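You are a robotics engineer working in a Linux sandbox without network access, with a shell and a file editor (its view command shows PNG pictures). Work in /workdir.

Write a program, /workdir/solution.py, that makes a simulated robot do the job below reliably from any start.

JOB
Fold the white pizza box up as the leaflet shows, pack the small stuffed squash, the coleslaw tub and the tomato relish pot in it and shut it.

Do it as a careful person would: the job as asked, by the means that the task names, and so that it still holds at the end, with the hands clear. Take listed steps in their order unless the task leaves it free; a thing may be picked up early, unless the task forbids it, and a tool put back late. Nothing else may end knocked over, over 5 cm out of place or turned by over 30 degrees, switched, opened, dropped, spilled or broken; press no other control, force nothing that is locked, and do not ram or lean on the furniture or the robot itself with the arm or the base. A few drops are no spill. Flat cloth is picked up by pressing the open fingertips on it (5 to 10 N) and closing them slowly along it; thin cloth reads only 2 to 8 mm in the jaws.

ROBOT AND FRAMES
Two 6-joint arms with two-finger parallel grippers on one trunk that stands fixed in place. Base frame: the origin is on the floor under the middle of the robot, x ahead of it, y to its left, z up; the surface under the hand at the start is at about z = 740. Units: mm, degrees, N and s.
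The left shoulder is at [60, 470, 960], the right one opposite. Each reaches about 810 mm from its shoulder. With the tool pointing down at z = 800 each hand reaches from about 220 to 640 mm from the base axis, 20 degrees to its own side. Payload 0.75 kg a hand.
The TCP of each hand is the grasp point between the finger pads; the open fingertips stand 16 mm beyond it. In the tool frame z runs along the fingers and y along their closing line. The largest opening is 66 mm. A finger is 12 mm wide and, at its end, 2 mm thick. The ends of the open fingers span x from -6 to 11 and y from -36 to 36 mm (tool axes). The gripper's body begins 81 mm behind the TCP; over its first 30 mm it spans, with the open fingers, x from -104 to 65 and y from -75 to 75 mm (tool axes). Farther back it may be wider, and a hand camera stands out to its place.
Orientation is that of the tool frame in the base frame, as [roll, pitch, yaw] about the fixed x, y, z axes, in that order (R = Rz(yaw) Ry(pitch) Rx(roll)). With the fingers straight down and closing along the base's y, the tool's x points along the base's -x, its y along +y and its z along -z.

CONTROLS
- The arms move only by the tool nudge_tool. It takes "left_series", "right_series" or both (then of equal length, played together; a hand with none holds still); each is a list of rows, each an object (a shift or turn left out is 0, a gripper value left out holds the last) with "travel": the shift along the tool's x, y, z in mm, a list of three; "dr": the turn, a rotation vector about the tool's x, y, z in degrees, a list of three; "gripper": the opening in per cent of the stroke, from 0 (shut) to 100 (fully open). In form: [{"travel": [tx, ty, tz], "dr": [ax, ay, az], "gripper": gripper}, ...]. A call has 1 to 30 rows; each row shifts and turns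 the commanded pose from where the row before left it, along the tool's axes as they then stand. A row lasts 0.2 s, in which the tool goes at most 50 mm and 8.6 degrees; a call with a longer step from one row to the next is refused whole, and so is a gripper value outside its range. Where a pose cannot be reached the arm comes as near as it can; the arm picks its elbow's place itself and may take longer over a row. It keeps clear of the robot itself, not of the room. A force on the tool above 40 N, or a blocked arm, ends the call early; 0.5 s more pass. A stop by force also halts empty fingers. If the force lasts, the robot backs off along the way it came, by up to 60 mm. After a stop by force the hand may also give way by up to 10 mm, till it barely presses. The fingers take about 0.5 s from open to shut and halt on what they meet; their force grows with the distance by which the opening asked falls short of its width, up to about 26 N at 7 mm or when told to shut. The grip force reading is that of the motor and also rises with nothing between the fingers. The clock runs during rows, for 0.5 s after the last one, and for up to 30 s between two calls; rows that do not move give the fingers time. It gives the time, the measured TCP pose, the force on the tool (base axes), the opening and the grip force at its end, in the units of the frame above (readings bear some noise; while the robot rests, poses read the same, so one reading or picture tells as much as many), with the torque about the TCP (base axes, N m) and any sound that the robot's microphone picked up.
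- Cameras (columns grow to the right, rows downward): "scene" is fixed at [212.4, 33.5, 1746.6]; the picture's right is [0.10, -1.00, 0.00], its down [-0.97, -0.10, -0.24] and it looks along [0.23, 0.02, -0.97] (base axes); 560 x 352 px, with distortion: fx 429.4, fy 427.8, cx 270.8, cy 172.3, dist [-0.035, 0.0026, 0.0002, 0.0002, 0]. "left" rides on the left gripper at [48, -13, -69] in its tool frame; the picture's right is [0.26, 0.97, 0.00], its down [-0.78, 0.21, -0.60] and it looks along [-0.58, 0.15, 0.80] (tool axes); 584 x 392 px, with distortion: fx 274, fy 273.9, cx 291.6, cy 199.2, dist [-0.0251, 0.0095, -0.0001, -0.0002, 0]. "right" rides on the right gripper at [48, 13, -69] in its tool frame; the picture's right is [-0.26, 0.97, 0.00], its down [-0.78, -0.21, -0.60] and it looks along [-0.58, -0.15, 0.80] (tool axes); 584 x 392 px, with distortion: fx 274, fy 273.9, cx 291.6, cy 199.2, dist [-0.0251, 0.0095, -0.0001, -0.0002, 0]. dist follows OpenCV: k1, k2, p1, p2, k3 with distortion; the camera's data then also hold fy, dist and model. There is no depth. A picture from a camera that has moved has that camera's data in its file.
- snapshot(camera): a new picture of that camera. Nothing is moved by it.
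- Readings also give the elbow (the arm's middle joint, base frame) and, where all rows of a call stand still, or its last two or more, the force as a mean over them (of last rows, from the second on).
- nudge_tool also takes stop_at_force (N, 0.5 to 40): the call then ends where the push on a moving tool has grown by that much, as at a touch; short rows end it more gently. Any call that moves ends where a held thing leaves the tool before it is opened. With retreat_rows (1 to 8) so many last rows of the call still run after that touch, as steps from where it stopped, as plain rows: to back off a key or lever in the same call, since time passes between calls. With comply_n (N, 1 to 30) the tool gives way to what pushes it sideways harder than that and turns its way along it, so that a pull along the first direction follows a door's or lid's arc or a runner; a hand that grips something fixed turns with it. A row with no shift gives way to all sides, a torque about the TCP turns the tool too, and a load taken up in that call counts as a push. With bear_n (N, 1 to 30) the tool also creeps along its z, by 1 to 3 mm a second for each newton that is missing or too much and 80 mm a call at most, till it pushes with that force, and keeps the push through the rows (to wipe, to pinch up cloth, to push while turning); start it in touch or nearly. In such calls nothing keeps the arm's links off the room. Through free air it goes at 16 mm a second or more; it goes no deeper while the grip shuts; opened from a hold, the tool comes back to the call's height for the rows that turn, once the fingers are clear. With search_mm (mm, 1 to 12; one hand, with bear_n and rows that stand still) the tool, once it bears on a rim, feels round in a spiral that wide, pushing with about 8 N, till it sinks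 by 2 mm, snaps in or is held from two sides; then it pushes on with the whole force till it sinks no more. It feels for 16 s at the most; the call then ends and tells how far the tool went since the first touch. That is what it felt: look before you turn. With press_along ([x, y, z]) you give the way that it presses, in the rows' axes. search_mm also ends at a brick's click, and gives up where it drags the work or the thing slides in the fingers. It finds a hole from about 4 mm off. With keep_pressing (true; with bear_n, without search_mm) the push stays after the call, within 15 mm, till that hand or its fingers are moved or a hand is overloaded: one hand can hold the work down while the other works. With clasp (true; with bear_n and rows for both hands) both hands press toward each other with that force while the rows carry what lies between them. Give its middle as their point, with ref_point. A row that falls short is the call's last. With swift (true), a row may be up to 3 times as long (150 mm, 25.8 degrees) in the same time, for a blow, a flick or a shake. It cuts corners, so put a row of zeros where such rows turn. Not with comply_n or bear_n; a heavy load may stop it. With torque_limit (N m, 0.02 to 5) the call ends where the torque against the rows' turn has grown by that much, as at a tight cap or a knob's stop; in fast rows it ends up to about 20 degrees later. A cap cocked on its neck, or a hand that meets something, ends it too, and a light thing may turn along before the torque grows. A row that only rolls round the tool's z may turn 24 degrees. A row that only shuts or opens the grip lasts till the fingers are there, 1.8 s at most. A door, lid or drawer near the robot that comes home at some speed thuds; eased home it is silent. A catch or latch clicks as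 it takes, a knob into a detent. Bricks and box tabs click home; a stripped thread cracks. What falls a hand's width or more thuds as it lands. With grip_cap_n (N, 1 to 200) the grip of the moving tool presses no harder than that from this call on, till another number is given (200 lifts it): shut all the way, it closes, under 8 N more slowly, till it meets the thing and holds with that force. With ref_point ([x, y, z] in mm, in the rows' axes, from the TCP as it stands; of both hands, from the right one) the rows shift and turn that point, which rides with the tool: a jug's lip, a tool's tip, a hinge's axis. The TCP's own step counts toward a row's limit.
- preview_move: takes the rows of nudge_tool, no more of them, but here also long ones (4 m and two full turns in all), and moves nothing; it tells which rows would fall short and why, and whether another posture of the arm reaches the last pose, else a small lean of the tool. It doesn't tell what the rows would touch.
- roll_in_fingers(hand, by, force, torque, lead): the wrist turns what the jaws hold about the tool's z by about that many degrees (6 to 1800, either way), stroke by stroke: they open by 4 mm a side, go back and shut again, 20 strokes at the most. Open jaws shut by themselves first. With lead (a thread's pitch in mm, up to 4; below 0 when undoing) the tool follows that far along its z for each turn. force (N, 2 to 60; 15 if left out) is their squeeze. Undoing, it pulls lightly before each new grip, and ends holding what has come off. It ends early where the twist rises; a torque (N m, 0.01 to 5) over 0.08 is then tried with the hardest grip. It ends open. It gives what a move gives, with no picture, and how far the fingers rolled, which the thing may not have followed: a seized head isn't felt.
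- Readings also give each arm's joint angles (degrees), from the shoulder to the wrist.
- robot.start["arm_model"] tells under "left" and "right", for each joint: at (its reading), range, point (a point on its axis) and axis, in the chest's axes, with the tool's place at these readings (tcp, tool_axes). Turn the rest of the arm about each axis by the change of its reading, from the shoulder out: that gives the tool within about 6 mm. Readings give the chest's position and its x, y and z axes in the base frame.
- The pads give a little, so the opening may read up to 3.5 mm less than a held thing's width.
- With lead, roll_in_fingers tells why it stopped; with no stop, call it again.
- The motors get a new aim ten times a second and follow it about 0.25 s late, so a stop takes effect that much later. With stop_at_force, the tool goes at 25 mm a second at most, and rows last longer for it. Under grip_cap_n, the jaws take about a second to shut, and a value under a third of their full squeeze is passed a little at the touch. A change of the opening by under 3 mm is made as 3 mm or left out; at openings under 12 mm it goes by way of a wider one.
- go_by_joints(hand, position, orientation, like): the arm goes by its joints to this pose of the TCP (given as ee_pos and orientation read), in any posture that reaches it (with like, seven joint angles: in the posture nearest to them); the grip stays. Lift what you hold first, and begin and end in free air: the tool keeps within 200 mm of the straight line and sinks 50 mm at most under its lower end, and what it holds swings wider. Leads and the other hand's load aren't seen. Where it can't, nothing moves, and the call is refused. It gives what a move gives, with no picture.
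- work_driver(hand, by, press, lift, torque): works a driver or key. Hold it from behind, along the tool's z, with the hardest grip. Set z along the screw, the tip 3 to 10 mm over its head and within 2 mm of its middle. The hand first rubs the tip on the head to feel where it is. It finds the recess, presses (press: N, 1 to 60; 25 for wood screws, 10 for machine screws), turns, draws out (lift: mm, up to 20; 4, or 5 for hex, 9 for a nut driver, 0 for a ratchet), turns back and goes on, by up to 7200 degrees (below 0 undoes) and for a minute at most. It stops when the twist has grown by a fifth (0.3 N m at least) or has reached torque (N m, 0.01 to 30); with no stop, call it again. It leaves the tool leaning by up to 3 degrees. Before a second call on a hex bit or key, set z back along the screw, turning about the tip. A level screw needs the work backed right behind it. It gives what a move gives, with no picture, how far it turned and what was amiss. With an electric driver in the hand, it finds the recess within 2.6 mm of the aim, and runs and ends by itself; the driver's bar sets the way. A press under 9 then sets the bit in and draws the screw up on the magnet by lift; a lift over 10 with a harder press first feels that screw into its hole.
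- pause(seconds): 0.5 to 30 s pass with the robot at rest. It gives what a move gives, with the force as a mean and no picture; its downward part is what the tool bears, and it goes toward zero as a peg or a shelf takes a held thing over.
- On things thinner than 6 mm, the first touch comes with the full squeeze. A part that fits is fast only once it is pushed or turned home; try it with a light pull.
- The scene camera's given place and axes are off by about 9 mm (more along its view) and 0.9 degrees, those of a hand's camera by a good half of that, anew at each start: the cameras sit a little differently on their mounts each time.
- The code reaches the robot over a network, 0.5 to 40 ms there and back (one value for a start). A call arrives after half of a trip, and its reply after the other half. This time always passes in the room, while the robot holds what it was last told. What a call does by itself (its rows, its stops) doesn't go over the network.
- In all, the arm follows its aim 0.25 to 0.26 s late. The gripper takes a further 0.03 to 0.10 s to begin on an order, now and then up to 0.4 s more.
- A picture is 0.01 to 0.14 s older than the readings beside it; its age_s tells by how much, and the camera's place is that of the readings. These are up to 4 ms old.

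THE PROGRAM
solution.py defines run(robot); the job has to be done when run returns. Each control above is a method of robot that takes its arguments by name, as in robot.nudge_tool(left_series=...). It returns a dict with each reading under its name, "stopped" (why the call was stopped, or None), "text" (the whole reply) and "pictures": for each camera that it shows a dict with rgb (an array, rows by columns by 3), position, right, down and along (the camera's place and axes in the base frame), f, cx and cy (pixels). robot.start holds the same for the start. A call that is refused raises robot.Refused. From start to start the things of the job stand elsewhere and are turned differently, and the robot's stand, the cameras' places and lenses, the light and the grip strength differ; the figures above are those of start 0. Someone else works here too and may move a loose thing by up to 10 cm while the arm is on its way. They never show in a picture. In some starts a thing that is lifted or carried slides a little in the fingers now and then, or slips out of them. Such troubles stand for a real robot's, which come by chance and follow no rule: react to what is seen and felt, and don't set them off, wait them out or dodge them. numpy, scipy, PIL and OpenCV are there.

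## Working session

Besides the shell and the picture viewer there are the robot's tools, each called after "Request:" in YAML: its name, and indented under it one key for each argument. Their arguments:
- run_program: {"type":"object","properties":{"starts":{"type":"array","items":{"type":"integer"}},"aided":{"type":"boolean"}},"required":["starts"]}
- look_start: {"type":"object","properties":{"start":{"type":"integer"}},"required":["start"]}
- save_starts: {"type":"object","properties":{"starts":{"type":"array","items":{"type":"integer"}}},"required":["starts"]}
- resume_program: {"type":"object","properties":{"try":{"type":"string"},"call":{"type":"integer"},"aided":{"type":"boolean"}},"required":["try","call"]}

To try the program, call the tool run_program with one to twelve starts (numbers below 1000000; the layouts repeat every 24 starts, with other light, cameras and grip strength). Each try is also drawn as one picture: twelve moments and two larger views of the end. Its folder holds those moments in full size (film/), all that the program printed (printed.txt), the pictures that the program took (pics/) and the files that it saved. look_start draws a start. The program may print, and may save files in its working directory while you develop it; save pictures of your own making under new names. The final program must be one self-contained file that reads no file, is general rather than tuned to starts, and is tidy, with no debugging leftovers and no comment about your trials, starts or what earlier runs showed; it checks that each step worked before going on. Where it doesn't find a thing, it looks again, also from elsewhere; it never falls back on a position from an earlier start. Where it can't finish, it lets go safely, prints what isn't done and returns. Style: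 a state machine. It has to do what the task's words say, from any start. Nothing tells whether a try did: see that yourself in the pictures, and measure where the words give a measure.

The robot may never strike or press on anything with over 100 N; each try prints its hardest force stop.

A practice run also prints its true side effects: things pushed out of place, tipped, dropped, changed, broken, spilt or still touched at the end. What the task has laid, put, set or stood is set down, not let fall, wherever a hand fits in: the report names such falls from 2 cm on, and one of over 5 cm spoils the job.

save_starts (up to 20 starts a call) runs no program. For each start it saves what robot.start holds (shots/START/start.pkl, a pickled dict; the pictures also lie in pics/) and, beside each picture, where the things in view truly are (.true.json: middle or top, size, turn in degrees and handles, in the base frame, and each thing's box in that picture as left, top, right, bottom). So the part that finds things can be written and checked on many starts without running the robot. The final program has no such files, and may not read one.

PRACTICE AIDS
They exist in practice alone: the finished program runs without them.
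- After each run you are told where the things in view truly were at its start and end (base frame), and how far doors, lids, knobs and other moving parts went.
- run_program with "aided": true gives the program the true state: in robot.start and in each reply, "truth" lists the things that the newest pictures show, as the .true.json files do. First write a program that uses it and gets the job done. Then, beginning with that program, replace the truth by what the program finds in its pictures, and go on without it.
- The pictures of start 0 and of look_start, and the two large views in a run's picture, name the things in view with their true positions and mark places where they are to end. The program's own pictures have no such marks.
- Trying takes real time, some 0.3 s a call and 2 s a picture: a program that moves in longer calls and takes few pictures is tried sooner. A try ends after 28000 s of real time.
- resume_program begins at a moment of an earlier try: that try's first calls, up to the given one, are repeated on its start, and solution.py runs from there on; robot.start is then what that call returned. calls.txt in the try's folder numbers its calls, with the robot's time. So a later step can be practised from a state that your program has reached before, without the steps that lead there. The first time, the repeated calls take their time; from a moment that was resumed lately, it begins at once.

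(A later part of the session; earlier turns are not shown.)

```bash
cd /workdir; cat src/g_fold.py
```

```text
# ---------------------------------------------------------------- folding

class Crease(NamedTuple):
    """How a panel is bent up. Card springs back by about half, so it is bent well past where it is to rest."""
    panel: int
    length: float
    places: tuple  # along the crease
    rest: float  # the least angle at which it has to stay
    goal: float  # of a stroke
    hold: float = 0
    sweep: tuple = ()  # goal, radius and hold of the stroke that folds a panel over once it stands
    beside: tuple = ()
    first: tuple = (30, 12)  # tilt and squeeze of the first stroke, in which only friction holds the edge
    squeeze: float = 9


FRONT_EARS = (NEAR_FRONT_EAR, FAR_FRONT_EAR)
SIDE_CREASES = [Crease(side, 48.6, (0, -45, 45), 79, 132, 0, (165, 30, 8), (EARS[sx, -1], EARS[sx, 1]))
                for sx, side in SIDES.items()]
# Squeezed harder, the roll buckles at the inner wall's crease instead.
ROLL_CREASE = Crease(TOP, 53, (-10, 15), 71, 135, 2, (150, 28, 3), (INNER, *FRONT_EARS), (44, 8), 8)
WALL_CREASE = Crease(FRONT, 51, (-10, 15), 36, 86, 0, (), (TOP, INNER, NEAR_SIDE, FAR_SIDE, *FRONT_EARS))
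LID_CREASES = [*(Crease(wing, 40.2, (0, -25, 25), 41, 88, 5) for wing in WINGS.values()),
               Crease(FLAP, 40.5, (0, -45, 45), 97, 125, 0, (178, 27, 10))]


class Stroke(Step):
    """The open fingers straddle a crease: the inner one holds the card down, the outer one takes the panel's edge up."""
    PRESS, STEEPEST, DEEPEST = 25, 47, 46
    ASIDE = 6

    def __init__(self, crease, along, finger):
        panel = PANELS[crease.panel]
        self.crease, self.finger = crease, finger
        self.out, self.axis = panel.out, np.cross(panel.out, Z)
        self.middle = panel.crease + along * self.axis + Z * CARD / 2
        self.inset = 14  # of the inner fingertip, from the crease
        self.keys, self.spots = {1: [self.way(-7, OPEN, aside=self.ASIDE / 2)]}, [self.middle + self.out * (crease.length + 5)]
        self.inset = 40
        self.keys[1] += [self.way(0, OPEN, up=75), self.way(24, 50), self.way(self.STEEPEST, 40)]

    @classmethod
    def options(cls, crease):
        return [cls(crease, along, finger) for along in crease.places for finger in (1, -1)]

    def way(self, tilt, width, press=0, up=0, aside=0, grip=None):
        return Way(self.middle + self.out * (aside - self.inset) + Z * up, turn(self.axis * tilt) @ frame(-Z, self.out * self.finger),
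                   width, -self.finger, -Z * press - self.out * 2 * (press > 20), grip)

    def widest(self, rest):
        """The inset at which the outer finger just clears the edge of a panel at this angle."""
        return OPEN - self.crease.length * (cosd(rest) - .1 * sind(rest))

    def span(self, angle, tilt):
        """The opening with the panel at this angle and its edge on the outer finger, which tapers."""
        length, inset = self.crease.length, self.inset
        height = length * sind(angle - tilt) - inset * sind(tilt)
        return inset * cosd(tilt) + length * cosd(angle - tilt) - .1 * height + CARD / 2 * abs(sind(angle - tilt))

    def carried(self, rest, tilt):
        """The panel's angle if its edge stays where it first met the outer finger."""
        return tilt + np.degrees(np.arcsin(np.minimum(1, self.inset * sind(tilt) / self.crease.length + sind(rest))))

    def goal(self, rest):
        return self.crease.goal

    def carry_out(self, work):
        hand, crease = work.right, self.crease
        self.inset = min(self.widest(work.box.angles[crease.panel]) - 4, self.DEEPEST)
        work.approach(hand, self.way(0, OPEN, up=work.ceiling(), aside=self.ASIDE))
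        level = self.land(work)
        rest = work.box.angles[crease.panel]
        if crease.sweep and rest > 52:
            reached = self.sweep(work, *crease.sweep)
            for ear in set(crease.beside) & set(EARS.values()) if crease in SIDE_CREASES else ():
                work.box = work.box.bent(ear, -9, 5)  # splayed by the floor
        else:
            reached = self.bend(work, rest, level)
        self.straighten(work, rest)
        work.expect(crease.panel, max(rest, .58 * (reached - 8)), crease.beside)
        work.withdraw(hand, [self.way(3, OPEN), self.way(3, OPEN, up=5, aside=-4),
                             self.way(0, OPEN, up=work.ceiling() + 10, aside=-4)], [crease.panel])

    def land(self, work):
        """Set the inner fingertip down and check where; returns the tilt at which the stroke begins."""
        hand, aside = work.right, self.ASIDE
        for _ in range(3):
            rest = work.box.angles[self.crease.panel]
            self.inset = min(self.widest(rest) - 4, self.DEEPEST)
            if rest < 7:
                work.home_in(hand, work.placed([self.way(-2, OPEN, up=16, aside=aside), self.way(-7, OPEN, up=11)]))
                level = self.rock(work)
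            else:
                work.home_in(hand, work.placed([self.way(0, OPEN, up=10, aside=aside), self.way(0, OPEN, up=6)]))
                work.touch(hand, self.way(0, OPEN, 16))
                level = 0
            work.see(hand, [HELD])
            self.inset = (self.middle - work.box.local(hand.tip(-self.finger))) @ self.out
            if 4 < self.inset < self.widest(work.box.angles[self.crease.panel]) + 1 and (rest >= 7 or level < -.6):
                work.bear(hand, work.placed([self.way(level, OPEN, self.PRESS)]))
                return level
            work.move(hand, work.placed([self.way(0, OPEN), self.way(0, OPEN, up=10)]))
            aside = 0
        raise Setback("the fingers do not come down across the crease")

    def rock(self, work):
        """Touch the table with the outer fingertip and the card with the inner; returns the tilt at which both touch."""
        hand = work.right
        work.bear(hand, work.placed([self.way(-7, OPEN, up=5), self.way(-7, OPEN, 20, up=5)]))
        outer = hand.tip(self.finger)[2]
        work.bear(hand, work.placed([self.way(1, OPEN, 20)]))
        inner = hand.tip(-self.finger)[2]
        hand.raised(TABLE + CARD - inner)
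        return np.degrees((outer - inner) / OPEN)

    def bend(self, work, rest, level):
        """Pinch the edge and lean inward about the inner fingertip; returns about how far the panel got."""
        hand, goal = work.right, self.goal(rest)
        steepest, squeeze = self.crease.first if rest < 7 else (self.STEEPEST, self.crease.squeeze)
        tilts, slack = np.arange(10, steepest + 1), np.clip(self.inset, 6, 11)
        top = tilts[min(np.searchsorted(self.carried(rest, tilts), goal), len(tilts) - 1)]
        ways = []
        for tilt in np.linspace(level, top, 10):
            angle = min(goal, self.carried(rest, tilt), tilt + max(45, rest + (goal - top - rest) * tilt / top))
            width = self.span(angle, tilt)
            ways.append(self.way(tilt, width - 2 * bool(ways), self.PRESS, grip=max(width - slack, self.span(goal, tilt) - 3)))
        work.bear(hand, work.placed(ways[:1] * 3), grip_cap_n=squeeze)
        if not work.bear(hand, work.placed(ways[1:])):
            return (rest + angle) / 2
        if goal > 100 and angle > top + 42:
            widths = np.linspace(hand.opening, self.span(goal, top), 5)[[1, 2, 3, 4, 4]]
            work.move(hand, work.placed([self.way(top, width, self.PRESS) for width in widths]), swing=6, grip_cap_n=14)
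            angle = goal
        if self.crease.hold and angle > goal - 10:
            work.wait(self.crease.hold)
        return angle

    def sweep(self, work, goal, radius, hold):
        """Fold a standing panel over with the outer fingertip on its face."""
        poses = [(15, 62), (28, 54)]
        for angle in np.linspace(110, goal, 6):
            out, up = self.inset + radius * cosd(angle) + 2.4 * sind(angle), radius * sind(angle) - 2.4 * cosd(angle) - 1.4
            poses.append((min(self.STEEPEST, atand(up, out)), np.hypot(out, up)))
        if work.bear(work.right, work.placed([self.way(*pose, self.PRESS - 2) for pose in poses]), grip_cap_n=200):
            work.wait(hold)
            work.move(work.right, work.placed([self.way(tilt, width + 3, 18) for tilt, width in poses[-2:0:-1]]))
        return goal

    def straighten(self, work, rest):
        """Let the panel spring back and stand the hand upright again, still holding the card down."""
        hand = work.right
        along = hand.pose()[1][:, 2] @ work.box.axes
        top, width = max(atand(along @ self.out, -along[2]), 1), hand.opening
        ways = [self.way(top, width, 20, grip=width + 4)]
        for share in np.linspace(1, 0, int(top / 8) + 2)[1:]:
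            ways.append(self.way(top * share, OPEN - max(0, 62 - width) * share ** (4 if rest < 7 else 1.4), 18))
        work.move(hand, work.placed(ways))


class WallStroke(Stroke):
    """The front wall is raised by its top corner. The inner finger then eases the rolled part back open a little."""
    STEEPEST, ASIDE = 45, 12

    def goal(self, rest):
        """The stroke that takes the wall upright has to begin from well up."""
        return self.crease.goal if rest > 25 else 66

    def bend(self, work, rest, level):
        reached, hand = super().bend(work, rest, level), work.right
        if reached > self.crease.goal - 10:
            ways = [self.way(tilt, self.span(reached + 2 * (tilt < 20), tilt), self.PRESS) for tilt in (40, 33, 26, 19, 12, 6, 3)]
            if work.bear(hand, work.placed(ways), each=2, grip_cap_n=14):
                work.wait(8)
            work.box = work.box.bent(TOP, 64, 5)
        return reached


class Orbit(Step):
    """One fingertip holds the floor down near a corner while the other goes round it and pushes the ear in, low down.

    Places are given from the corner: along the flat ear, inward, and with a lean that keeps the finger off the ear's top.
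    """
    ANCHOR, PRESS, HOLD, REST = (-30, 25), 23, 3, 66
    PATH = [(12, -26, 14), (29, -4, 14), (30, 4, 14), (29, 12, 14), (25.5, 20, 12), (20, 26.5, 9), (12.5, 32, 6),
            (4, 35, 3), (-5.5, 36, 0), (-16, 33.5, 0)]
    BACK = [(-5.5, 36, 0), (4, 36, 0), (22, 25, 0)]

    def __init__(self, corner, finger):
        self.corner, self.finger = corner, finger
        self.keys = {1: [self.way(self.PATH[0], up=75)] + [self.way(place) for place in self.PATH[::3]]}
        self.spots = [self.keys[1][1].point]

    @classmethod
    def options(cls, corner):
        return [cls(corner, finger) for finger in (1, -1)]

    def way(self, place, press=0, up=0):
        (sx, sy), (along, inward, leaning) = self.corner, place
        anchor = vec(sx * (SIDE_X - self.ANCHOR[1]), sy * (EAR_Y + self.ANCHOR[0]), CARD)
        span = vec(-sx * (inward - self.ANCHOR[1]), sy * (along - self.ANCHOR[0]), 0)
        closing, onward = unit(span), sx * sy * np.cross(Z, unit(span))
        if np.cross(self.finger * closing, -Z) @ onward < 0:
            leaning *= 1.6
        axes = turn(np.cross(closing, Z) * 4.5) @ frame(onward * sind(leaning) - Z * cosd(leaning), self.finger * closing)
        return Way(anchor + Z * (up + 5 * sind(leaning)), axes, min(OPEN, norm(span)), -self.finger, -Z * press)

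    def carry_out(self, work):
        hand, ear, first, last = work.right, EARS[self.corner], self.PATH[0], self.BACK[-1]
        work.approach(hand, self.way(first, up=work.ceiling()))
        work.home_in(hand, work.placed([self.way(first, up=8)]))
        work.touch(hand, self.way(first, 16))
        if work.move(hand, work.placed([self.way(place, self.PRESS) for place in self.PATH]), grip_cap_n=200):
            work.wait(self.HOLD)
        work.move(hand, work.placed([self.way(place, self.PRESS - 4) for place in self.BACK]))
        work.expect(ear, self.REST, [SIDES[self.corner[0]]])
        above = self.way(last, up=work.ceiling())
        work.withdraw(hand, [self.way(last), above, above._replace(width=OPEN)], [ear])


class SecondOrbit(Orbit):
    """A back ear is folded almost onto its side, so that it stays square and the back wall can rise behind it."""
    ANCHOR, PRESS, HOLD, REST = (-22, 63), 20, 5, 99
    PATH = [(37, 32, 0), (24, 33, 0), (10, 35, 0), (-5, 35, 0), (-18, 32, 0), (-28, 27, 0), (-32, 24, 0)]
    BACK = [(-28, 27, 0), (-18, 32, 0), (-5, 35, 0), (10, 35, 0), (22, 33, 0)]


class Lock(Step):
    """Push the front wall upright, roll its inner wall over the ears and squeeze the tabs into their slots."""

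    def __init__(self, x, finger):
        self.x, self.finger = x, finger
        self.keys = {1: [self.way(125, 110, -20, OPEN), self.way(30, 50, -20, OPEN), self.way(10, 45, 18, 50),
                         self.way(25, 10, 12, 30)]}

    @classmethod
    def options(cls):
        return [cls(-10, 1), cls(10, -1)]

    def way(self, y, z, tilt, width, press=0, pull=0, outer=False, grip=None):
        """A waypoint of the inner fingertip, or of the outer one."""
        return Way(vec(self.x, y, z), about(0, tilt) @ frame(-Z, Y * self.finger), width,
                   self.finger if outer else -self.finger, -Z * press - Y * pull, grip)

    def go(self, work, *ways, **options):
        return work.move(work.right, work.placed(ways), step=6, swing=6, **options)

    def where(self, work, outer=False):
        return work.box.local(work.right.tip(self.finger if outer else -self.finger))[1:]

    def carry_out(self, work):
        hand = work.right
        work.approach(hand, self.way(*self.first_touch(work.box) + (22, 35), -20, OPEN))
        self.push_up(work)
        self.free_ears(work)
        self.roll_over(work)
        work.heard = ""
        self.seat(work)
        seated = 6.5 < hand.opening < 11.5
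        y, z = self.where(work, outer=True)
        shift = y - WALL_Y - 2
        self.go(work, *[self.way(y + 4, z, 3, 30 if seated else OPEN, outer=True)] * 3)
        work.box = work.box.moved(work.box.axes @ Y * shift)
        if "click" in work.heard:
            for panel, angle in ((FRONT, 89.5), (TOP, 82.5), (INNER, 96.5), *((p, 89) for p in (*SIDES.values(), *FRONT_EARS))):
                work.box = work.box.bent(panel, angle, 1.5)
        else:
            for panel, angle, doubt in ((FRONT, 62, 12), (TOP, 72, 8), (INNER, 30, 14), *((p, 80, 6) for p in FRONT_EARS)):
                work.box = work.box.bent(panel, angle, doubt)
        rising = self.way(WALL_Y + 6, 110, 0, 30 if seated else OPEN, outer=True)
        work.withdraw(hand, [rising, rising._replace(width=OPEN)], [FRONT])

    @staticmethod
    def first_touch(box):
        wall, inner = box.angles[FRONT], box.angles[[FRONT, TOP, INNER]].sum()
        return vec(WALL_Y + WALL * cosd(wall) + 46 * cosd(inner) + 2.4 * sind(inner),
                   CARD / 2 + WALL * sind(wall) + 46 * sind(inner) - 2.4 * cosd(inner))

    def push_up(self, work):
        """The inner fingertip pushes the inner wall inward, which raises the front wall, until it rests on the ears."""
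        y, z = self.first_touch(work.box)
        work.home_in(work.right, work.placed([self.way(y + 12, z + 2, -20, OPEN)]))
        self.go(work, self.way(y, z, -20, OPEN), self.way(85, 76, -20, OPEN, 1, 1), self.way(60, 68, -20, OPEN, 2, 1),
                grip_cap_n=200)
        self.go(work, self.way(40, 58, -15, OPEN, 4, 2), self.way(36, 52, -12, OPEN, 14, 3))

    def free_ears(self, work):
        """The outer fingertip feels for the wall's top and holds it, while the inner one lets the ears spring back."""
        hand = work.right
        y, z = self.where(work)
        hand.settle(-Z * 14)
        self.go(work, *(self.way(y, z, -12, width, 14, 2) for width in (60, 54, 48, 44, 40, 40, 40, 40)), grip_cap_n=4)
        wide, narrow = hand.opening + 4, hand.opening - 7
        self.go(work, *(self.way(y, z, tilt, width, 14, 2) for tilt, width in ((-12, wide), (7, wide), (7, narrow), (7, narrow))),
                self.way(y, z, 0, narrow, 16, 2), grip_cap_n=200)
        y, z = self.where(work, outer=True)
        self.go(work, self.way(y, z, -3, narrow, 24, 6, True), self.way(y - 3, z, -12, narrow, 24, 9, True))
        self.go(work, *[self.way(y - 7, z, -16, narrow - 4, 24, 9, True)] * 2)
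        self.go(work, self.way(y - 7, z, 0, narrow - 4, 22, 7, True), self.way(y - 7, z, 8, narrow - 4, 18, 5, True))

    def roll_over(self, work):
        """The outer finger steps off the top to hang outside, and the inner one takes the inner wall down to it."""
        hand = work.right
        (y, z), width = self.where(work), hand.opening
        hand.settle(-Z * 14)
        self.go(work, self.way(y, z - 2, 18, width, 13, 2), *[self.way(y, z - 2, 18, width + 16, 13, 2)] * 2,
                self.way(y, z - 4, 0, width + 12, 13, 2))
        (y, z), radius = self.where(work), width - 2
        hinge = y + np.sqrt(max(1, radius ** 2 - (WALL + CARD - z) ** 2))
        for angle, tilt, press, slack in ((210, 0, 13, 2), (220, 1, 13, 1), (230, 2, 12, 0), (240, 2, 11, -1),
                                          (250, 3, 9, -2), (260, 4, 7, -2)):
            inward, down = -radius * cosd(angle) - 1.4 * sind(angle), -radius * sind(angle) + 1.4 * cosd(angle)
            self.go(work, self.way(hinge - inward, WALL + CARD / 2 - down, tilt, 8.2 + inward + slack, press))

    def seat(self, work):
        """The tabs jam on the floor short of their slots; rocking the squeezed wall walks them on."""
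        hand = work.right
        y = self.where(work, outer=True)[0]
        for tilts in ((5, 5, 5, 5), *[(13, 13, -5, -5, 5)] * 5):
            self.go(work, *(self.way(y, 20, tilt, 12, outer=True, grip=0) for tilt in tilts))
            if hand.opening < 11.5:
                break
        self.go(work, *[self.way(y, 13, 3, 12, outer=True, grip=0)] * 2)
```

```bash
cd /workdir; cat src/h_lid.py src/i_pack.py src/j_main.py
```

```text
# ---------------------------------------------------------------- the lid

def by_lid(x, along, out, back, total):
    """A point along the lid from its crease and out from its inner face, with the back wall and the lid at these angles."""
    return (vec(x, -WALL_Y - WALL * cosd(back), CARD / 2 + WALL * sind(back))
            + along * vec(0, -cosd(total), sind(total)) + out * vec(0, sind(total), cosd(total)))


def lid_angle(box):
    return box.angles[BACK] + box.angles[LID]


class RaiseLid(Step):
    """The left hand holds the floor down. The right one lifts the lid by a wing, then takes it in the fork of its
    fingers and leans it far over the box, so that it stays standing."""
    PRESS, FARTHEST = 18, 152

    def __init__(self, box, heading, tilt, wing, finger):
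        ahead = vec(cosd(heading), sind(heading), 0)
        self.anchor = Way(vec(-20, 5, CARD), frame(ahead * sind(tilt) - Z * cosd(tilt), -ahead), 0)
        self.wing, self.finger, self.flat = wing, finger, lid_angle(box) < 14
        self.keys = {-1: [self.anchor.shifted(Z * 90), self.anchor, self.retreat()],
                     1: [self.fork(22, back=90)] + [self.fork(angle) for angle in (22, 60, 97, 125, self.FARTHEST)]}
        self.more_keys = {1: [self.pinch(0, 50, 95), self.pinch(0, 50), self.pinch(62)]} if self.flat else {}

    @classmethod
    def options(cls, box):
        return [cls(box, *anchor, wing, finger) for anchor in ((-79, 28), (-58, 36)) for wing in (1, -1) for finger in (1, -1)]

    def retreat(self):
        return self.anchor.shifted(vec(-10, 170, 135))

    def pinch(self, angle, width=3, height=9, inset=2):
        return Way(by_lid(self.wing * (LID_X - inset), 75, height, angle, angle), about(0, -.45 * angle) @ frame(-Z, -X),
                   width, self.wing, grip=0 if width <= 3 else None)

    def fork(self, angle, width=OPEN, off=0, down=0, back=0):
        """The lower fingertip lies on the lid's outer face, and the flap between the fingers."""
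        axes = about(0, np.clip(160 - angle, 12, 75)) @ frame(-Z, Y * self.finger)
        point = by_lid(0, 113 + np.clip((70 - angle) / 3, 0, 15), -CARD / 2 - off, min(angle, 90), angle)
        return Way(point - back * axes[:, 2], axes, width, -self.finger, down * vec(0, cosd(angle), -sind(angle)))

    def carry_out(self, work):
        left = work.left
        work.park([work.right], work.ceiling())
        if not left.calibrated:
            work.calibrate(left)
        work.approach(left, self.anchor.shifted(Z * 90)._replace(width=OPEN))
        work.glide(left, work.placed([self.anchor.shifted(Z * 60), self.anchor.shifted(Z * 10)]), grip_cap_n=200)
        work.touch(left, self.anchor._replace(push=-Z * self.PRESS))
        if self.flat:
            self.lift(work)
        self.lean_over(work)
        for panel, angle, doubt in ((BACK, 46, 7), (LID, 30, 7), (NEAR_WING, 38, 6), (FAR_WING, 38, 6), (FLAP, 103, 3)):
            work.box = work.box.bent(panel, angle, doubt)
        work.park([work.right], work.ceiling() + 15)
        work.glide(left, [left.here()._replace(width=OPEN)] * 3)
        if not work.see(left) or work.box.doubts[[BACK, LID]].max() > 4:
            work.find(left, (BACK, LID))

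    def lift(self, work):
        hand = work.right
        work.approach(hand, self.pinch(0, OPEN, 95, 6))
        work.home_in(hand, work.placed([self.pinch(0, 52, 50, 6), self.pinch(0, 52, 9, 6)]))
        closing = [self.pinch(0, *way) for way in ((36, 6, 4), (28, 7, 3), (20, 8), (12, 9))]
        work.move(hand, work.placed(closing + [self.pinch(0)] * 3), grip_cap_n=16)
        if not 1 < hand.opening < 6:
            raise Setback("the lid's wing is not between the fingers")
        if not work.move(hand, work.placed([self.pinch(angle) for angle in (10, 20, 30, 40, 50, 62)]), step=12):
            work.box = work.box.bent(BACK, 10, 8)
            raise Setback("the lid's wing slipped away")
        work.wait(4)
        work.move(hand, work.placed([self.pinch(angle) for angle in (50, 40, 32)]), step=20)
        work.move(hand, work.placed([self.pinch(32, width, inset=5) for width in (15, 30, 45, 50)]))
        work.box = work.box.bent(BACK, 21, 6).bent(WINGS[self.wing], 50, 4)
        work.withdraw(hand, [self.pinch(32, 50, inset=5).shifted(Z * 50), self.pinch(0, OPEN, 160, 5)])
        if lid_angle(work.box) < 14:
            raise Setback("the lid has not come up")

    def lean_over(self, work):
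        hand, left, start = work.right, work.left, lid_angle(work.box)
        work.travel(hand, self.fork(start, off=9, back=90).placed(work.box), work.ceiling() + 30)
        work.home_in(hand, work.placed([self.fork(start, off=9, back=55)]), within=2.5)
        work.glide(hand, work.placed([self.fork(start, off=9)]), step=20)
        work.move(hand, work.placed([self.fork(angle) for angle in np.linspace(start, 97, 9)]), step=15)
        work.move(hand, work.placed([self.fork(97, 46)] * 2 + [self.fork(97, 46, down=8)]), grip_cap_n=200)
        work.move(left, work.placed([self.anchor, self.anchor.shifted(-85 * self.anchor.axes[:, 2]), self.retreat()]))
        onward = ((105, 46, 7), (115, 46, 5), (125, 46, 3), (135, 50, 0), (145, 50, 0), (self.FARTHEST, 50, 0))
        if work.move(hand, work.placed([self.fork(angle, width, down=down) for angle, width, down in onward]), step=12):
            work.wait(10)
        work.move(hand, work.placed([self.fork(angle, 52) for angle in (140, 130, 120)]
                                    + [self.fork(angle, off=.9 * (120 - angle)) for angle in (110, 100, 90, 80)]
                                    + [self.fork(80, off=36, back=60)]), step=15)


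class Clasp(Step):
    """With shut fingers, each hand lays a wing in by its edge, and both bring the lid down between them.

    Near the end the fingers roll inward from the wings' edges onto the lid's, so that the walls can pass.
    """
    ALONG, LEAD, DRIFT, OUT, ROLLED = 105, 7, 19, 26.5, 147

    def __init__(self, box):
        self.back, self.start = box.angles[BACK], lid_angle(box)
        self.wings = {side: box.angles[wing] for side, wing in WINGS.items()}
        self.keys = {side: [self.lookout(side), self.on_wing(side, self.start, 0, gap=40), self.on_wing(side, 122, 1),
                            self.on_wing(side, self.ROLLED, 1), self.on_lid(side, 173, 9), self.on_lid(side, 173, 12, gap=25, up=70)]
                     for side in WINGS}

    def point(self, x, along, out, total):
        share = np.clip((total - self.start) / (135 - self.start), 0, 1)
        return by_lid(x, along, out, self.back + (90 - self.back) * share, total) + Y * self.DRIFT * share

    @staticmethod
    def axes(side, total, out):
        trail = np.interp(total, [77, 110, 150, 175], [36, 28, 8, 0])
        return frame(-vec(side * sind(out), -cosd(out) * sind(trail), cosd(out) * cosd(trail)), -X)

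    def lookout(self, side):
        return Way(vec(side * 185, -110, 225), self.axes(side, 175, self.OUT))

    def on_wing(self, side, total, share, press=0, gap=0):
        wing = self.wings[side] + (93 - self.wings[side]) * share
        x = LID_X + 40 * cosd(wing) + CARD / 2 * sind(wing) + 1.1 + gap
        return Way(self.point(side * x, self.ALONG, 40 * sind(wing) + self.LEAD, total), self.axes(side, total, self.OUT),
                   0, push=-X * side * press)

    def on_lid(self, side, total, out, press=0, gap=0, up=0):
        fingers = self.axes(side, self.ROLLED, self.OUT)[:, 2]
        depth = (40 + self.LEAD + CARD / 2) / (fingers @ vec(0, sind(self.ROLLED), cosd(self.ROLLED)))
        along = self.ALONG - depth * (fingers @ vec(0, -cosd(self.ROLLED), sind(self.ROLLED)))
        axes = self.axes(side, total, out)
        contact = self.point(side * (LID_X + CARD / 2 + gap), along, -CARD / 2, total) + Z * up
        return Way(contact + axes @ vec(0, -side * (2.08 + .434 * depth), depth), axes, 0, push=-X * side * press)

    def both(self, work, way, poses, **options):
        return work.go({hand: work.placed([way(side, *pose) for pose in poses]) for side, hand in work.hands.items()}, **options)

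    def carry_out(self, work):
        work.approach(work.right, self.lookout(1))
        work.travel(work.left, self.lookout(-1).placed(work.box), work.ceiling())
        work.align(work.left)
        self.__init__(work.box)
        for side, hand in work.hands.items():
            work.home_in(hand, work.placed([self.on_wing(side, self.start, 0, gap=gap) for gap in (45, 12)]), grip_cap_n=200)
        laying = [(self.start, share, press) for share, press in ((0, 0), (.15, 0), (.3, 1), (.45, 2), (.6, 3), (.7, 4))]
        rising = [(total, .7, 5) for total in np.linspace(self.start, max(self.start, 110), 6)[1:]]
        tucking = [(114, .8, 6), (118, .9, 7)] + [(total, 1, 8) for total in range(122, self.ROLLED + 1, 5)]
        rolling = [(self.ROLLED + k, out, 8) for k, out in enumerate((21, 15, 9))] + [(total, 9, 8) for total in (154, 159, 164, 169, 173)]
        stages = ([(self.on_wing, laying), (self.on_wing, rising)] + [(self.on_wing, [pose] * 2) for pose in tucking]
                  + [(self.on_lid, [pose] * 2) for pose in rolling])
        if not all(self.both(work, way, poses) for way, poses in stages):
            work.box = work.box.bent(BACK, 60, 14).bent(LID, 45, 14)
            raise Setback("the lid would not come down")
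        self.both(work, self.on_lid, [(173, 9, 4), (173, 9), (173, 9, 0, 15), (173, 12, 0, 25, 70)])
        work.park([work.left], 90)
        work.glide(work.right, [work.right.here().shifted(Z * 40)._replace(width=OPEN)])
        shut = work.box.bent(BACK, 87, 3).bent(LID, 77, 6).bent(NEAR_WING, 89, 2).bent(FAR_WING, 89, 2)
        work.decide(work.right, [shut, work.box.bent(BACK, 55, 10).bent(LID, 42, 10)])


class Press(Step):
    """Push the lid down until it is flush with the walls."""
    SPOT = vec(0, 52, WALL + CARD)

    def __init__(self, heading, tilt):
        self.way = Way(self.SPOT, lean(heading, tilt), 0)
        self.keys = {1: [self.way.shifted(Z * 85), self.way]}

    @classmethod
    def options(cls):
        return [cls(heading, tilt) for tilt in (0, 18) for heading in (90, 135, 45, 0, 180)]

    def carry_out(self, work):
        hand, above = work.right, self.way.shifted(Z * 85)._replace(width=OPEN)
        work.approach(hand, above)
        work.home_in(hand, work.placed([self.way.shifted(Z * 62)]), grip_cap_n=200)
        work.move(hand, work.placed([self.way]), step=8)
        for press in (3, 6, 9, 13, 17):
            if work.box.local(hand.tip())[2] > self.SPOT[2] + 1.5:
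                work.move(hand, work.placed([self.way._replace(push=-Z * press)]))
        work.wait(8)
        work.box = work.box.bent(BACK, 89, 2).bent(LID, 88, 5)
        work.withdraw(hand, [self.way, self.way.shifted(Z * 40), above], [LID])


# ---------------------------------------------------------------- packing

class Food(NamedTuple):
    name: str
    width: float
    length: float
    height: float
    spot: tuple  # its place in the box

    @property
    def oblong(self):
        return self.length > self.width

    def packed(self):
        """The food in its place, in the box's frame."""
        return Item(self, vec(*self.spot, CARD), 90)


FOODS = [Food("squash", 57, 126, 37, (-44, -7)), Food("relish pot", 42, 42, 30, (42, -42)), Food("coleslaw tub", 56, 56, 38, (42, 24))]
BOARD = 10


class Item(NamedTuple):
    """A food where it stands: the middle of its foot, and the heading of its length."""
    food: Food
    foot: np.ndarray
    heading: float = 0
    score: float = 0

    def body(self):
        """Points round its top."""
        rim = Spotter.ROUND * vec(self.food.length, self.food.width, 0) / 2
        return self.foot + Z * self.food.height + rim @ about(2, self.heading).T

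    def seated(self, level):
        return self._replace(foot=vec(*self.foot[:2], level))


class Spotter:
    """Finds a food by its rim: a pale lid on something darker, or yellow flesh on something less yellow."""

    ROUND = np.column_stack([cosd(np.arange(0, 360, 9)), sind(np.arange(0, 360, 9)), np.zeros(40)])

    def __init__(self, view, food):
        self.view, self.food = view, food
        red, green, blue = cv2.split(view.colour)
        pale = (blue > .55 * red) & (view.green < .7) & (blue > 40)
        yellow = (np.minimum(green, .8 * red) - blue) / (red + green + blue + 15)
        self.filling = ((blue < .55 * red) & (view.green < 0) if food.oblong else pale).astype("f4")
        self.tone = np.clip(yellow / .06, 0, 5) if food.oblong else (
            np.log((blue + 15) / np.sqrt(red + 15)) / .15 - .6 * np.clip(view.green, 0, 2))

    def outline(self, feet, headings, every=1):
        """Points of the silhouette and their outward normals; on the camera's side it runs below the rim."""
        half, spins, power = vec(self.food.length, self.food.width, 2) / 2, about(2, -headings), .3 * self.food.oblong
        signs, sizes = np.sign(self.ROUND[::every]), np.abs(self.ROUND[::every])
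        points, normals = (signs * sizes ** (1 - power) * half) @ spins, unit(signs * sizes ** (1 + power) / half) @ spins
        facing = np.clip(3 * (normals * unit((self.view.eye - feet) * [1, 1, 0])[:, None]).sum(-1, keepdims=True), 0, 1)
        drop = 5 + 9 * facing if self.food.oblong else 5 * facing
        return feet[:, None] + points + Z * (self.food.height - drop), normals

    def scores(self, feet, headings, slack, every=1):
        view = self.view
        points, normals = self.outline(feet, headings, every)
        slack = max(slack, 1.4 * norm(feet[0] - view.eye) / view.focal[0])
        inner, outer = (view.pixels(points + normals * step) for step in (-slack, slack))
        step = np.tanh(view.sample(self.tone, inner) - view.sample(self.tone, outer))
        seen = 1 - np.maximum(view.sample(view.hidden, inner), view.sample(view.hidden, outer))
        middle = points.mean(1, keepdims=True)
        filled = view.sample(self.filling, view.pixels(middle + .72 * (points - middle)))
        return ((step - .6 * (1 - filled)) * seen + .3 * (1 - seen)).mean(1)

    def best(self, middle, reach, shunned=()):
        """The likeliest place within some reach of a point, away from the shunned ones."""
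        view, food = self.view, self.food
        feet = middle + 4 * np.array([(x, y, 0) for x in range(-reach // 4, reach // 4 + 1) for y in range(-reach // 4, reach // 4 + 1)])
        for point in shunned:
            feet = feet[norm((feet - point)[:, :2]) > 25]
        tops = view.pixels(feet[:, None] + Z * food.height + self.ROUND[::7] * food.width / 4)
        feet = feet[np.concatenate([view.sample(self.filling, part).mean(1) for part in np.array_split(tops, 4)]) > .7]
        if not len(feet):
            return Item(food, NOWHERE)
        headings = np.arange(0, 180, 10 if food.oblong else 180)
        scores = np.array([self.scores(feet, np.full(len(feet), heading), 4, 2) for heading in headings])
        items = []
        for _ in range(3):
            heading, foot = np.unravel_index(scores.argmax(), scores.shape)
            items.append(self.refine(feet[foot], headings[heading]))
            scores[:, norm(feet - feet[foot]) < 20] = -1
        return max(items, key=lambda item: item.score)

    def refine(self, foot, heading):
        """Climb to the best fit; from near by, a lid's size also tells how far off it is."""
        sight = unit(foot + Z * self.food.height - self.view.eye)
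        free = [X, Y, 2 * sight * (norm(foot - self.view.eye) < 350 and not self.food.oblong)]
        moves = np.array(list(itertools.product(*[(0, -1, 1)] * 3, (0, -1, 1) if self.food.oblong else (0,))))
        for pitch in (3, 3, 2, 2, 1.5, 1.5, 1, 1, 1, .5, .5):
            feet, headings = foot + pitch * moves[:, :3] @ free, heading + pitch * moves[:, 3]
            scores = self.scores(feet, headings, max(pitch, 1.2))
            best = np.argmax(scores - .01 * np.maximum(np.abs(feet[:, 2] - TABLE - BOARD / 2) - BOARD, 0))
            foot, heading = feet[best], headings[best]
        return Item(self.food, foot, heading, self.scores(feet, headings, 2.5)[best])


class Grip(NamedTuple):
    """How a hand stands to hold a food: the camera's heading, the lean toward it, and the lean to the side."""
    side: int
    heading: float
    tilt: float
    roll: float = 0

    def way(self, item, back=0, up=0):
        axes = turn(vec(cosd(self.heading), sind(self.heading), 0) * self.roll) @ lean(self.heading, self.tilt)
        tcp = item.foot + Z * (item.food.height - 7 + up) - back * axes[:, 2]
        return Way(tcp + axes @ fingertip(0, 0), axes)

    def lookout(self, item):
        way = self.way(item, 42 + .27 * item.food.length)
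        return way.shifted(way.axes[:, 0] * .24 * item.food.length)

    def awkwardness(self):
        return .35 * self.tilt + .6 * abs(self.roll)


class Pack(Step):
    """Take a food from above, carry it level just over the walls and set it down in its place."""
    CARRY, SQUEEZE = 62, 5.5

    def __init__(self, item, pick, heading, room):
        self.item, self.pick, self.place, self.room = item, pick, pick._replace(heading=heading), room
        self.keys = {pick.side: [self.place.way(item.food.packed(), up=up) for up in (self.CARRY, 0)]}

    @classmethod
    def options(cls, work, item):
        obstacles = np.vstack([outline_of(work.box, 1), *(food.packed().body() for food in work.packed)])
        options = []
        for pick, room in cls.grips(work, item):
            for heading in (90, -90) if item.food.oblong else range(-170, 181, 20):
                place = pick._replace(heading=heading)
                if min(gap(place.way(item.food.packed(), *off), obstacles) for off in ((0, 0), (0, 30), (30, cls.CARRY))) > 6:
                    options.append(cls(item, pick, heading, room))
        return options

    @staticmethod
    def grips(work, item):
        """For each hand and lean, the best way to take a food where it stands, and the room it leaves."""
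        others = np.vstack([work.box.centre + outline_of(work.box, 2) @ work.box.axes.T,
                            *(other.body() for other in work.items.values() if other.food != item.food)])
        rolls = (0, 9, -9, 18, -18) if item.food.oblong else (0,)
        for (side, hand), tilt, roll in itertools.product(work.hands.items(), (0, 14, 27, 38), rolls):
            bearing = atand(*(item.foot - SHOULDER[side])[1::-1])
            headings = item.heading + vec(0, 180) if item.food.oblong else bearing + vec(0, 20, -20, 45, -45, 75, -75)
            rooms = []
            for grip in (Grip(side, heading, tilt, roll) for heading in headings):
                ways = [grip.lookout(item), grip.way(item), grip.way(item, up=Pack.CARRY)]
                room = min(work.room.leeway(hand, ways, Places(NOWHERE[None], vec(0)), low=False)[0], AMPLE - grip.awkwardness())
                if room > 5 and gap(ways[1], others) > 5:
                    rooms.append((grip, room))
            if rooms:
                yield max(rooms, key=lambda pair: pair[1])

    def spin(self, yaw):
        return wrap(self.place.heading + yaw - self.pick.heading)

    def margin(self, work, places):
        start, end = self.pick.way(self.item, up=self.CARRY), self.keys[self.pick.side][0]
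        shares = vec(0, .33, .67, 1)
        tcps = start.tcp() + shares[:, None] * (places.at([end.tcp()]) - start.tcp())
        axes = about(2, shares * self.spin(places.yaws)[:, None]) @ start.axes
        return np.minimum(np.minimum(super().margin(work, places), work.hands[self.pick.side].spare(tcps, axes)), self.room)

    def carry_out(self, work):
        hand, food = work.hands[self.pick.side], self.item.food
        work.park([work.hands[-hand.side]], work.ceiling())
        self.aim(work, hand)
        width = self.take(work, hand)

        def held(ways):
            return [way._replace(width=width, grip=0) for way in ways]

        def over(share):
            start, end = self.item.seated(TABLE + CARD), work.box.at(*food.packed().foot)
            return self.pick._replace(heading=self.pick.heading + share * self.spin(work.box.yaw)).way(
                start._replace(foot=start.foot + share * (end - start.foot)), up=self.CARRY)

        self.carry(work, hand, held([over(share) for share in np.linspace(0, .6, 4)]), step=20)
        aimed = work.box
        if work.see(hand) and norm(work.box.centre - aimed.centre) > 22 and self.margin(work, Places.of(work.box))[0] < 0:
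            self.carry(work, hand, held([over(.3), over(0), self.pick.way(self.item, up=12), self.pick.way(self.item, up=1)]), step=15)
            raise Setback("the box was not where it had been")
        self.carry(work, hand, held([over(.8), over(1), *work.placed([self.place.way(food.packed(), up=14)])]), step=15)
        self.carry(work, hand, held(work.placed([self.place.way(food.packed(), up=up) for up in (7, 1)])), step=5)
        work.move(hand, work.placed([self.place.way(food.packed(), up=1)] * 3))
        work.packed.add(food)
        del work.items[food]
        work.glide(hand, work.placed([self.place.way(food.packed(), *off) for off in ((0, 30), (30, self.CARRY))]), step=20)

    def aim(self, work, hand):
        """Look at the food from just above, and correct the grip."""
        food = self.item.food
        work.travel(hand, self.pick.lookout(self.item), self.CARRY + 30 if hand is work.left else work.ceiling())
        seen = work.spot(hand, food, self.item.foot, 120)
        if not seen:
            work.lose(food)
            work.misses.append(self.item.foot)
            raise Setback(f"the {food.name} is not where it was")
        spin = (seen.heading - self.item.heading + 90) % 180 - 90 if food.oblong else 0
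        if norm((seen.foot - self.item.foot)[:2]) > 20 or abs(spin) > 10:
            raise Setback(f"the {food.name} is not quite where it was")
        self.item, self.pick = seen, self.pick._replace(heading=self.pick.heading + spin)

    def take(self, work, hand):
        """Close on the food gently and lift it; returns the opening."""
        food, grasp = self.item.food, self.pick.way(self.item)
        work.home_in(hand, [self.pick.way(self.item, 36)])
        work.glide(hand, [grasp], step=12)
        work.move(hand, [grasp._replace(grip=0)] * 9, grip_cap_n=self.SQUEEZE + 1.5 * (not food.oblong))
        if abs(hand.opening - food.width + 2) > 6:
            raise Setback(f"the {food.name} is not between the fingers")
        return hand.opening

    def carry(self, work, hand, ways, **options):
        before = hand.opening
        if not work.move(hand, ways, free=True, **options) or hand.opening < before - 6:
            work.lose(self.item.food)
            raise Setback(f"the {self.item.food.name} did not stay in the fingers")


# ---------------------------------------------------------------- the job

class Job:
    """The state machine. A state looks at what is left to do, does one piece of it and names the state that follows."""

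    PATIENCE = 18

    def __init__(self, robot):
        self.work = Workplace(robot)

    def run(self, state="survey"):
        visits = collections.Counter()
        while state != "done":
            visits[state] += 1
            if visits[state] > self.PATIENCE:
                print(f"Not done: the job got no further than '{state.replace('_', ' ')}'.")
                break
            try:
                state = getattr(self, state)()
            except (Setback, self.work.robot.Refused) as trouble:
                print(f"{state.replace('_', ' ')}: {trouble}")
                visits[state] += 1
                self.work.let_go()

    def step(self, tasks, later=()):
        """Carry out a step for one of the tasks; tells whether there was any."""
        if tasks:
            self.work.choose(tasks, later).carry_out(self.work)
        return bool(tasks)

    def strokes(self, creases, kind=Stroke):
        """Tasks for the creases that do not stand yet, the most advanced first."""
        angles = self.work.box.angles
        return [kind.options(crease) for crease in sorted(creases, key=lambda crease: -angles[crease.panel])
                if angles[crease.panel] + angles[INNER] * (crease.panel == TOP) < crease.rest]

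    def orbits(self, kind, corners):
        return [kind.options(corner) for corner in corners if self.work.box.angles[EARS[corner]] < kind.REST - 12]

    def survey(self):
        self.work.survey()
        return "raise_sides"

    def raise_sides(self):
        return "raise_sides" if self.step(self.strokes(SIDE_CREASES), self.orbits(Orbit, EARS)) else "turn_ears"

    def turn_ears(self):
        return "turn_ears" if self.step(self.orbits(Orbit, EARS), [Lock.options()]) else "crease_roll"

    def crease_roll(self):
        return "crease_roll" if self.step(self.strokes([ROLL_CREASE]), [Lock.options()]) else "raise_front"

    def raise_front(self):
        return "raise_front" if self.step(self.strokes([WALL_CREASE], WallStroke), [Lock.options()]) else "lock_front"

    def lock_front(self):
        if self.work.box.angles[[FRONT, TOP, INNER]].sum() > 255:
            return "square_ears"
        self.step([Lock.options()])
        return "lock_front"

    def square_ears(self):
        tasks = self.orbits(SecondOrbit, [(-1, -1), (1, -1)])
        return "square_ears" if self.step(tasks, self.strokes(LID_CREASES)) else "bend_flaps"

    def bend_flaps(self):
        later = [RaiseLid.options(self.work.box)]
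        return "bend_flaps" if self.step(self.strokes(LID_CREASES), later) else "raise_lid"

    def raise_lid(self):
        if lid_angle(self.work.box) > 62:
            return "pack"
        self.step([RaiseLid.options(self.work.box)])
        return "raise_lid"

    def pack(self):
        work = self.work
        left = [food for food in FOODS if food not in work.packed]
        if not left:
            return "tuck_lid"
        if any(food not in work.items for food in left):
            work.find_food([food for food in left if food not in work.items])
        tasks = [Pack.options(work, work.items[food]) for food in left]
        if not tasks[0]:
            work.lose(left[0])
            raise Setback(f"the {left[0].name} is out of reach")
        self.step(tasks[:1], [task for task in tasks[1:] if task])
        return "pack"

    def tuck_lid(self):
        if lid_angle(self.work.box) > 145:
            return "press_lid"
        self.step([[Clasp(self.work.box)]])
        return "tuck_lid"

    def press_lid(self):
        angle = lid_angle(self.work.box)
        if angle > 174 or angle <= 145:
            return "clear_hands" if angle > 145 else "tuck_lid"
        self.step([Press.options()])
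        return "press_lid"

    def clear_hands(self):
        self.work.park(self.work.hands.values(), self.work.ceiling())
        print("The box is folded, packed and shut.")
        return "done"


def run(robot):
    Job(robot).run()
```

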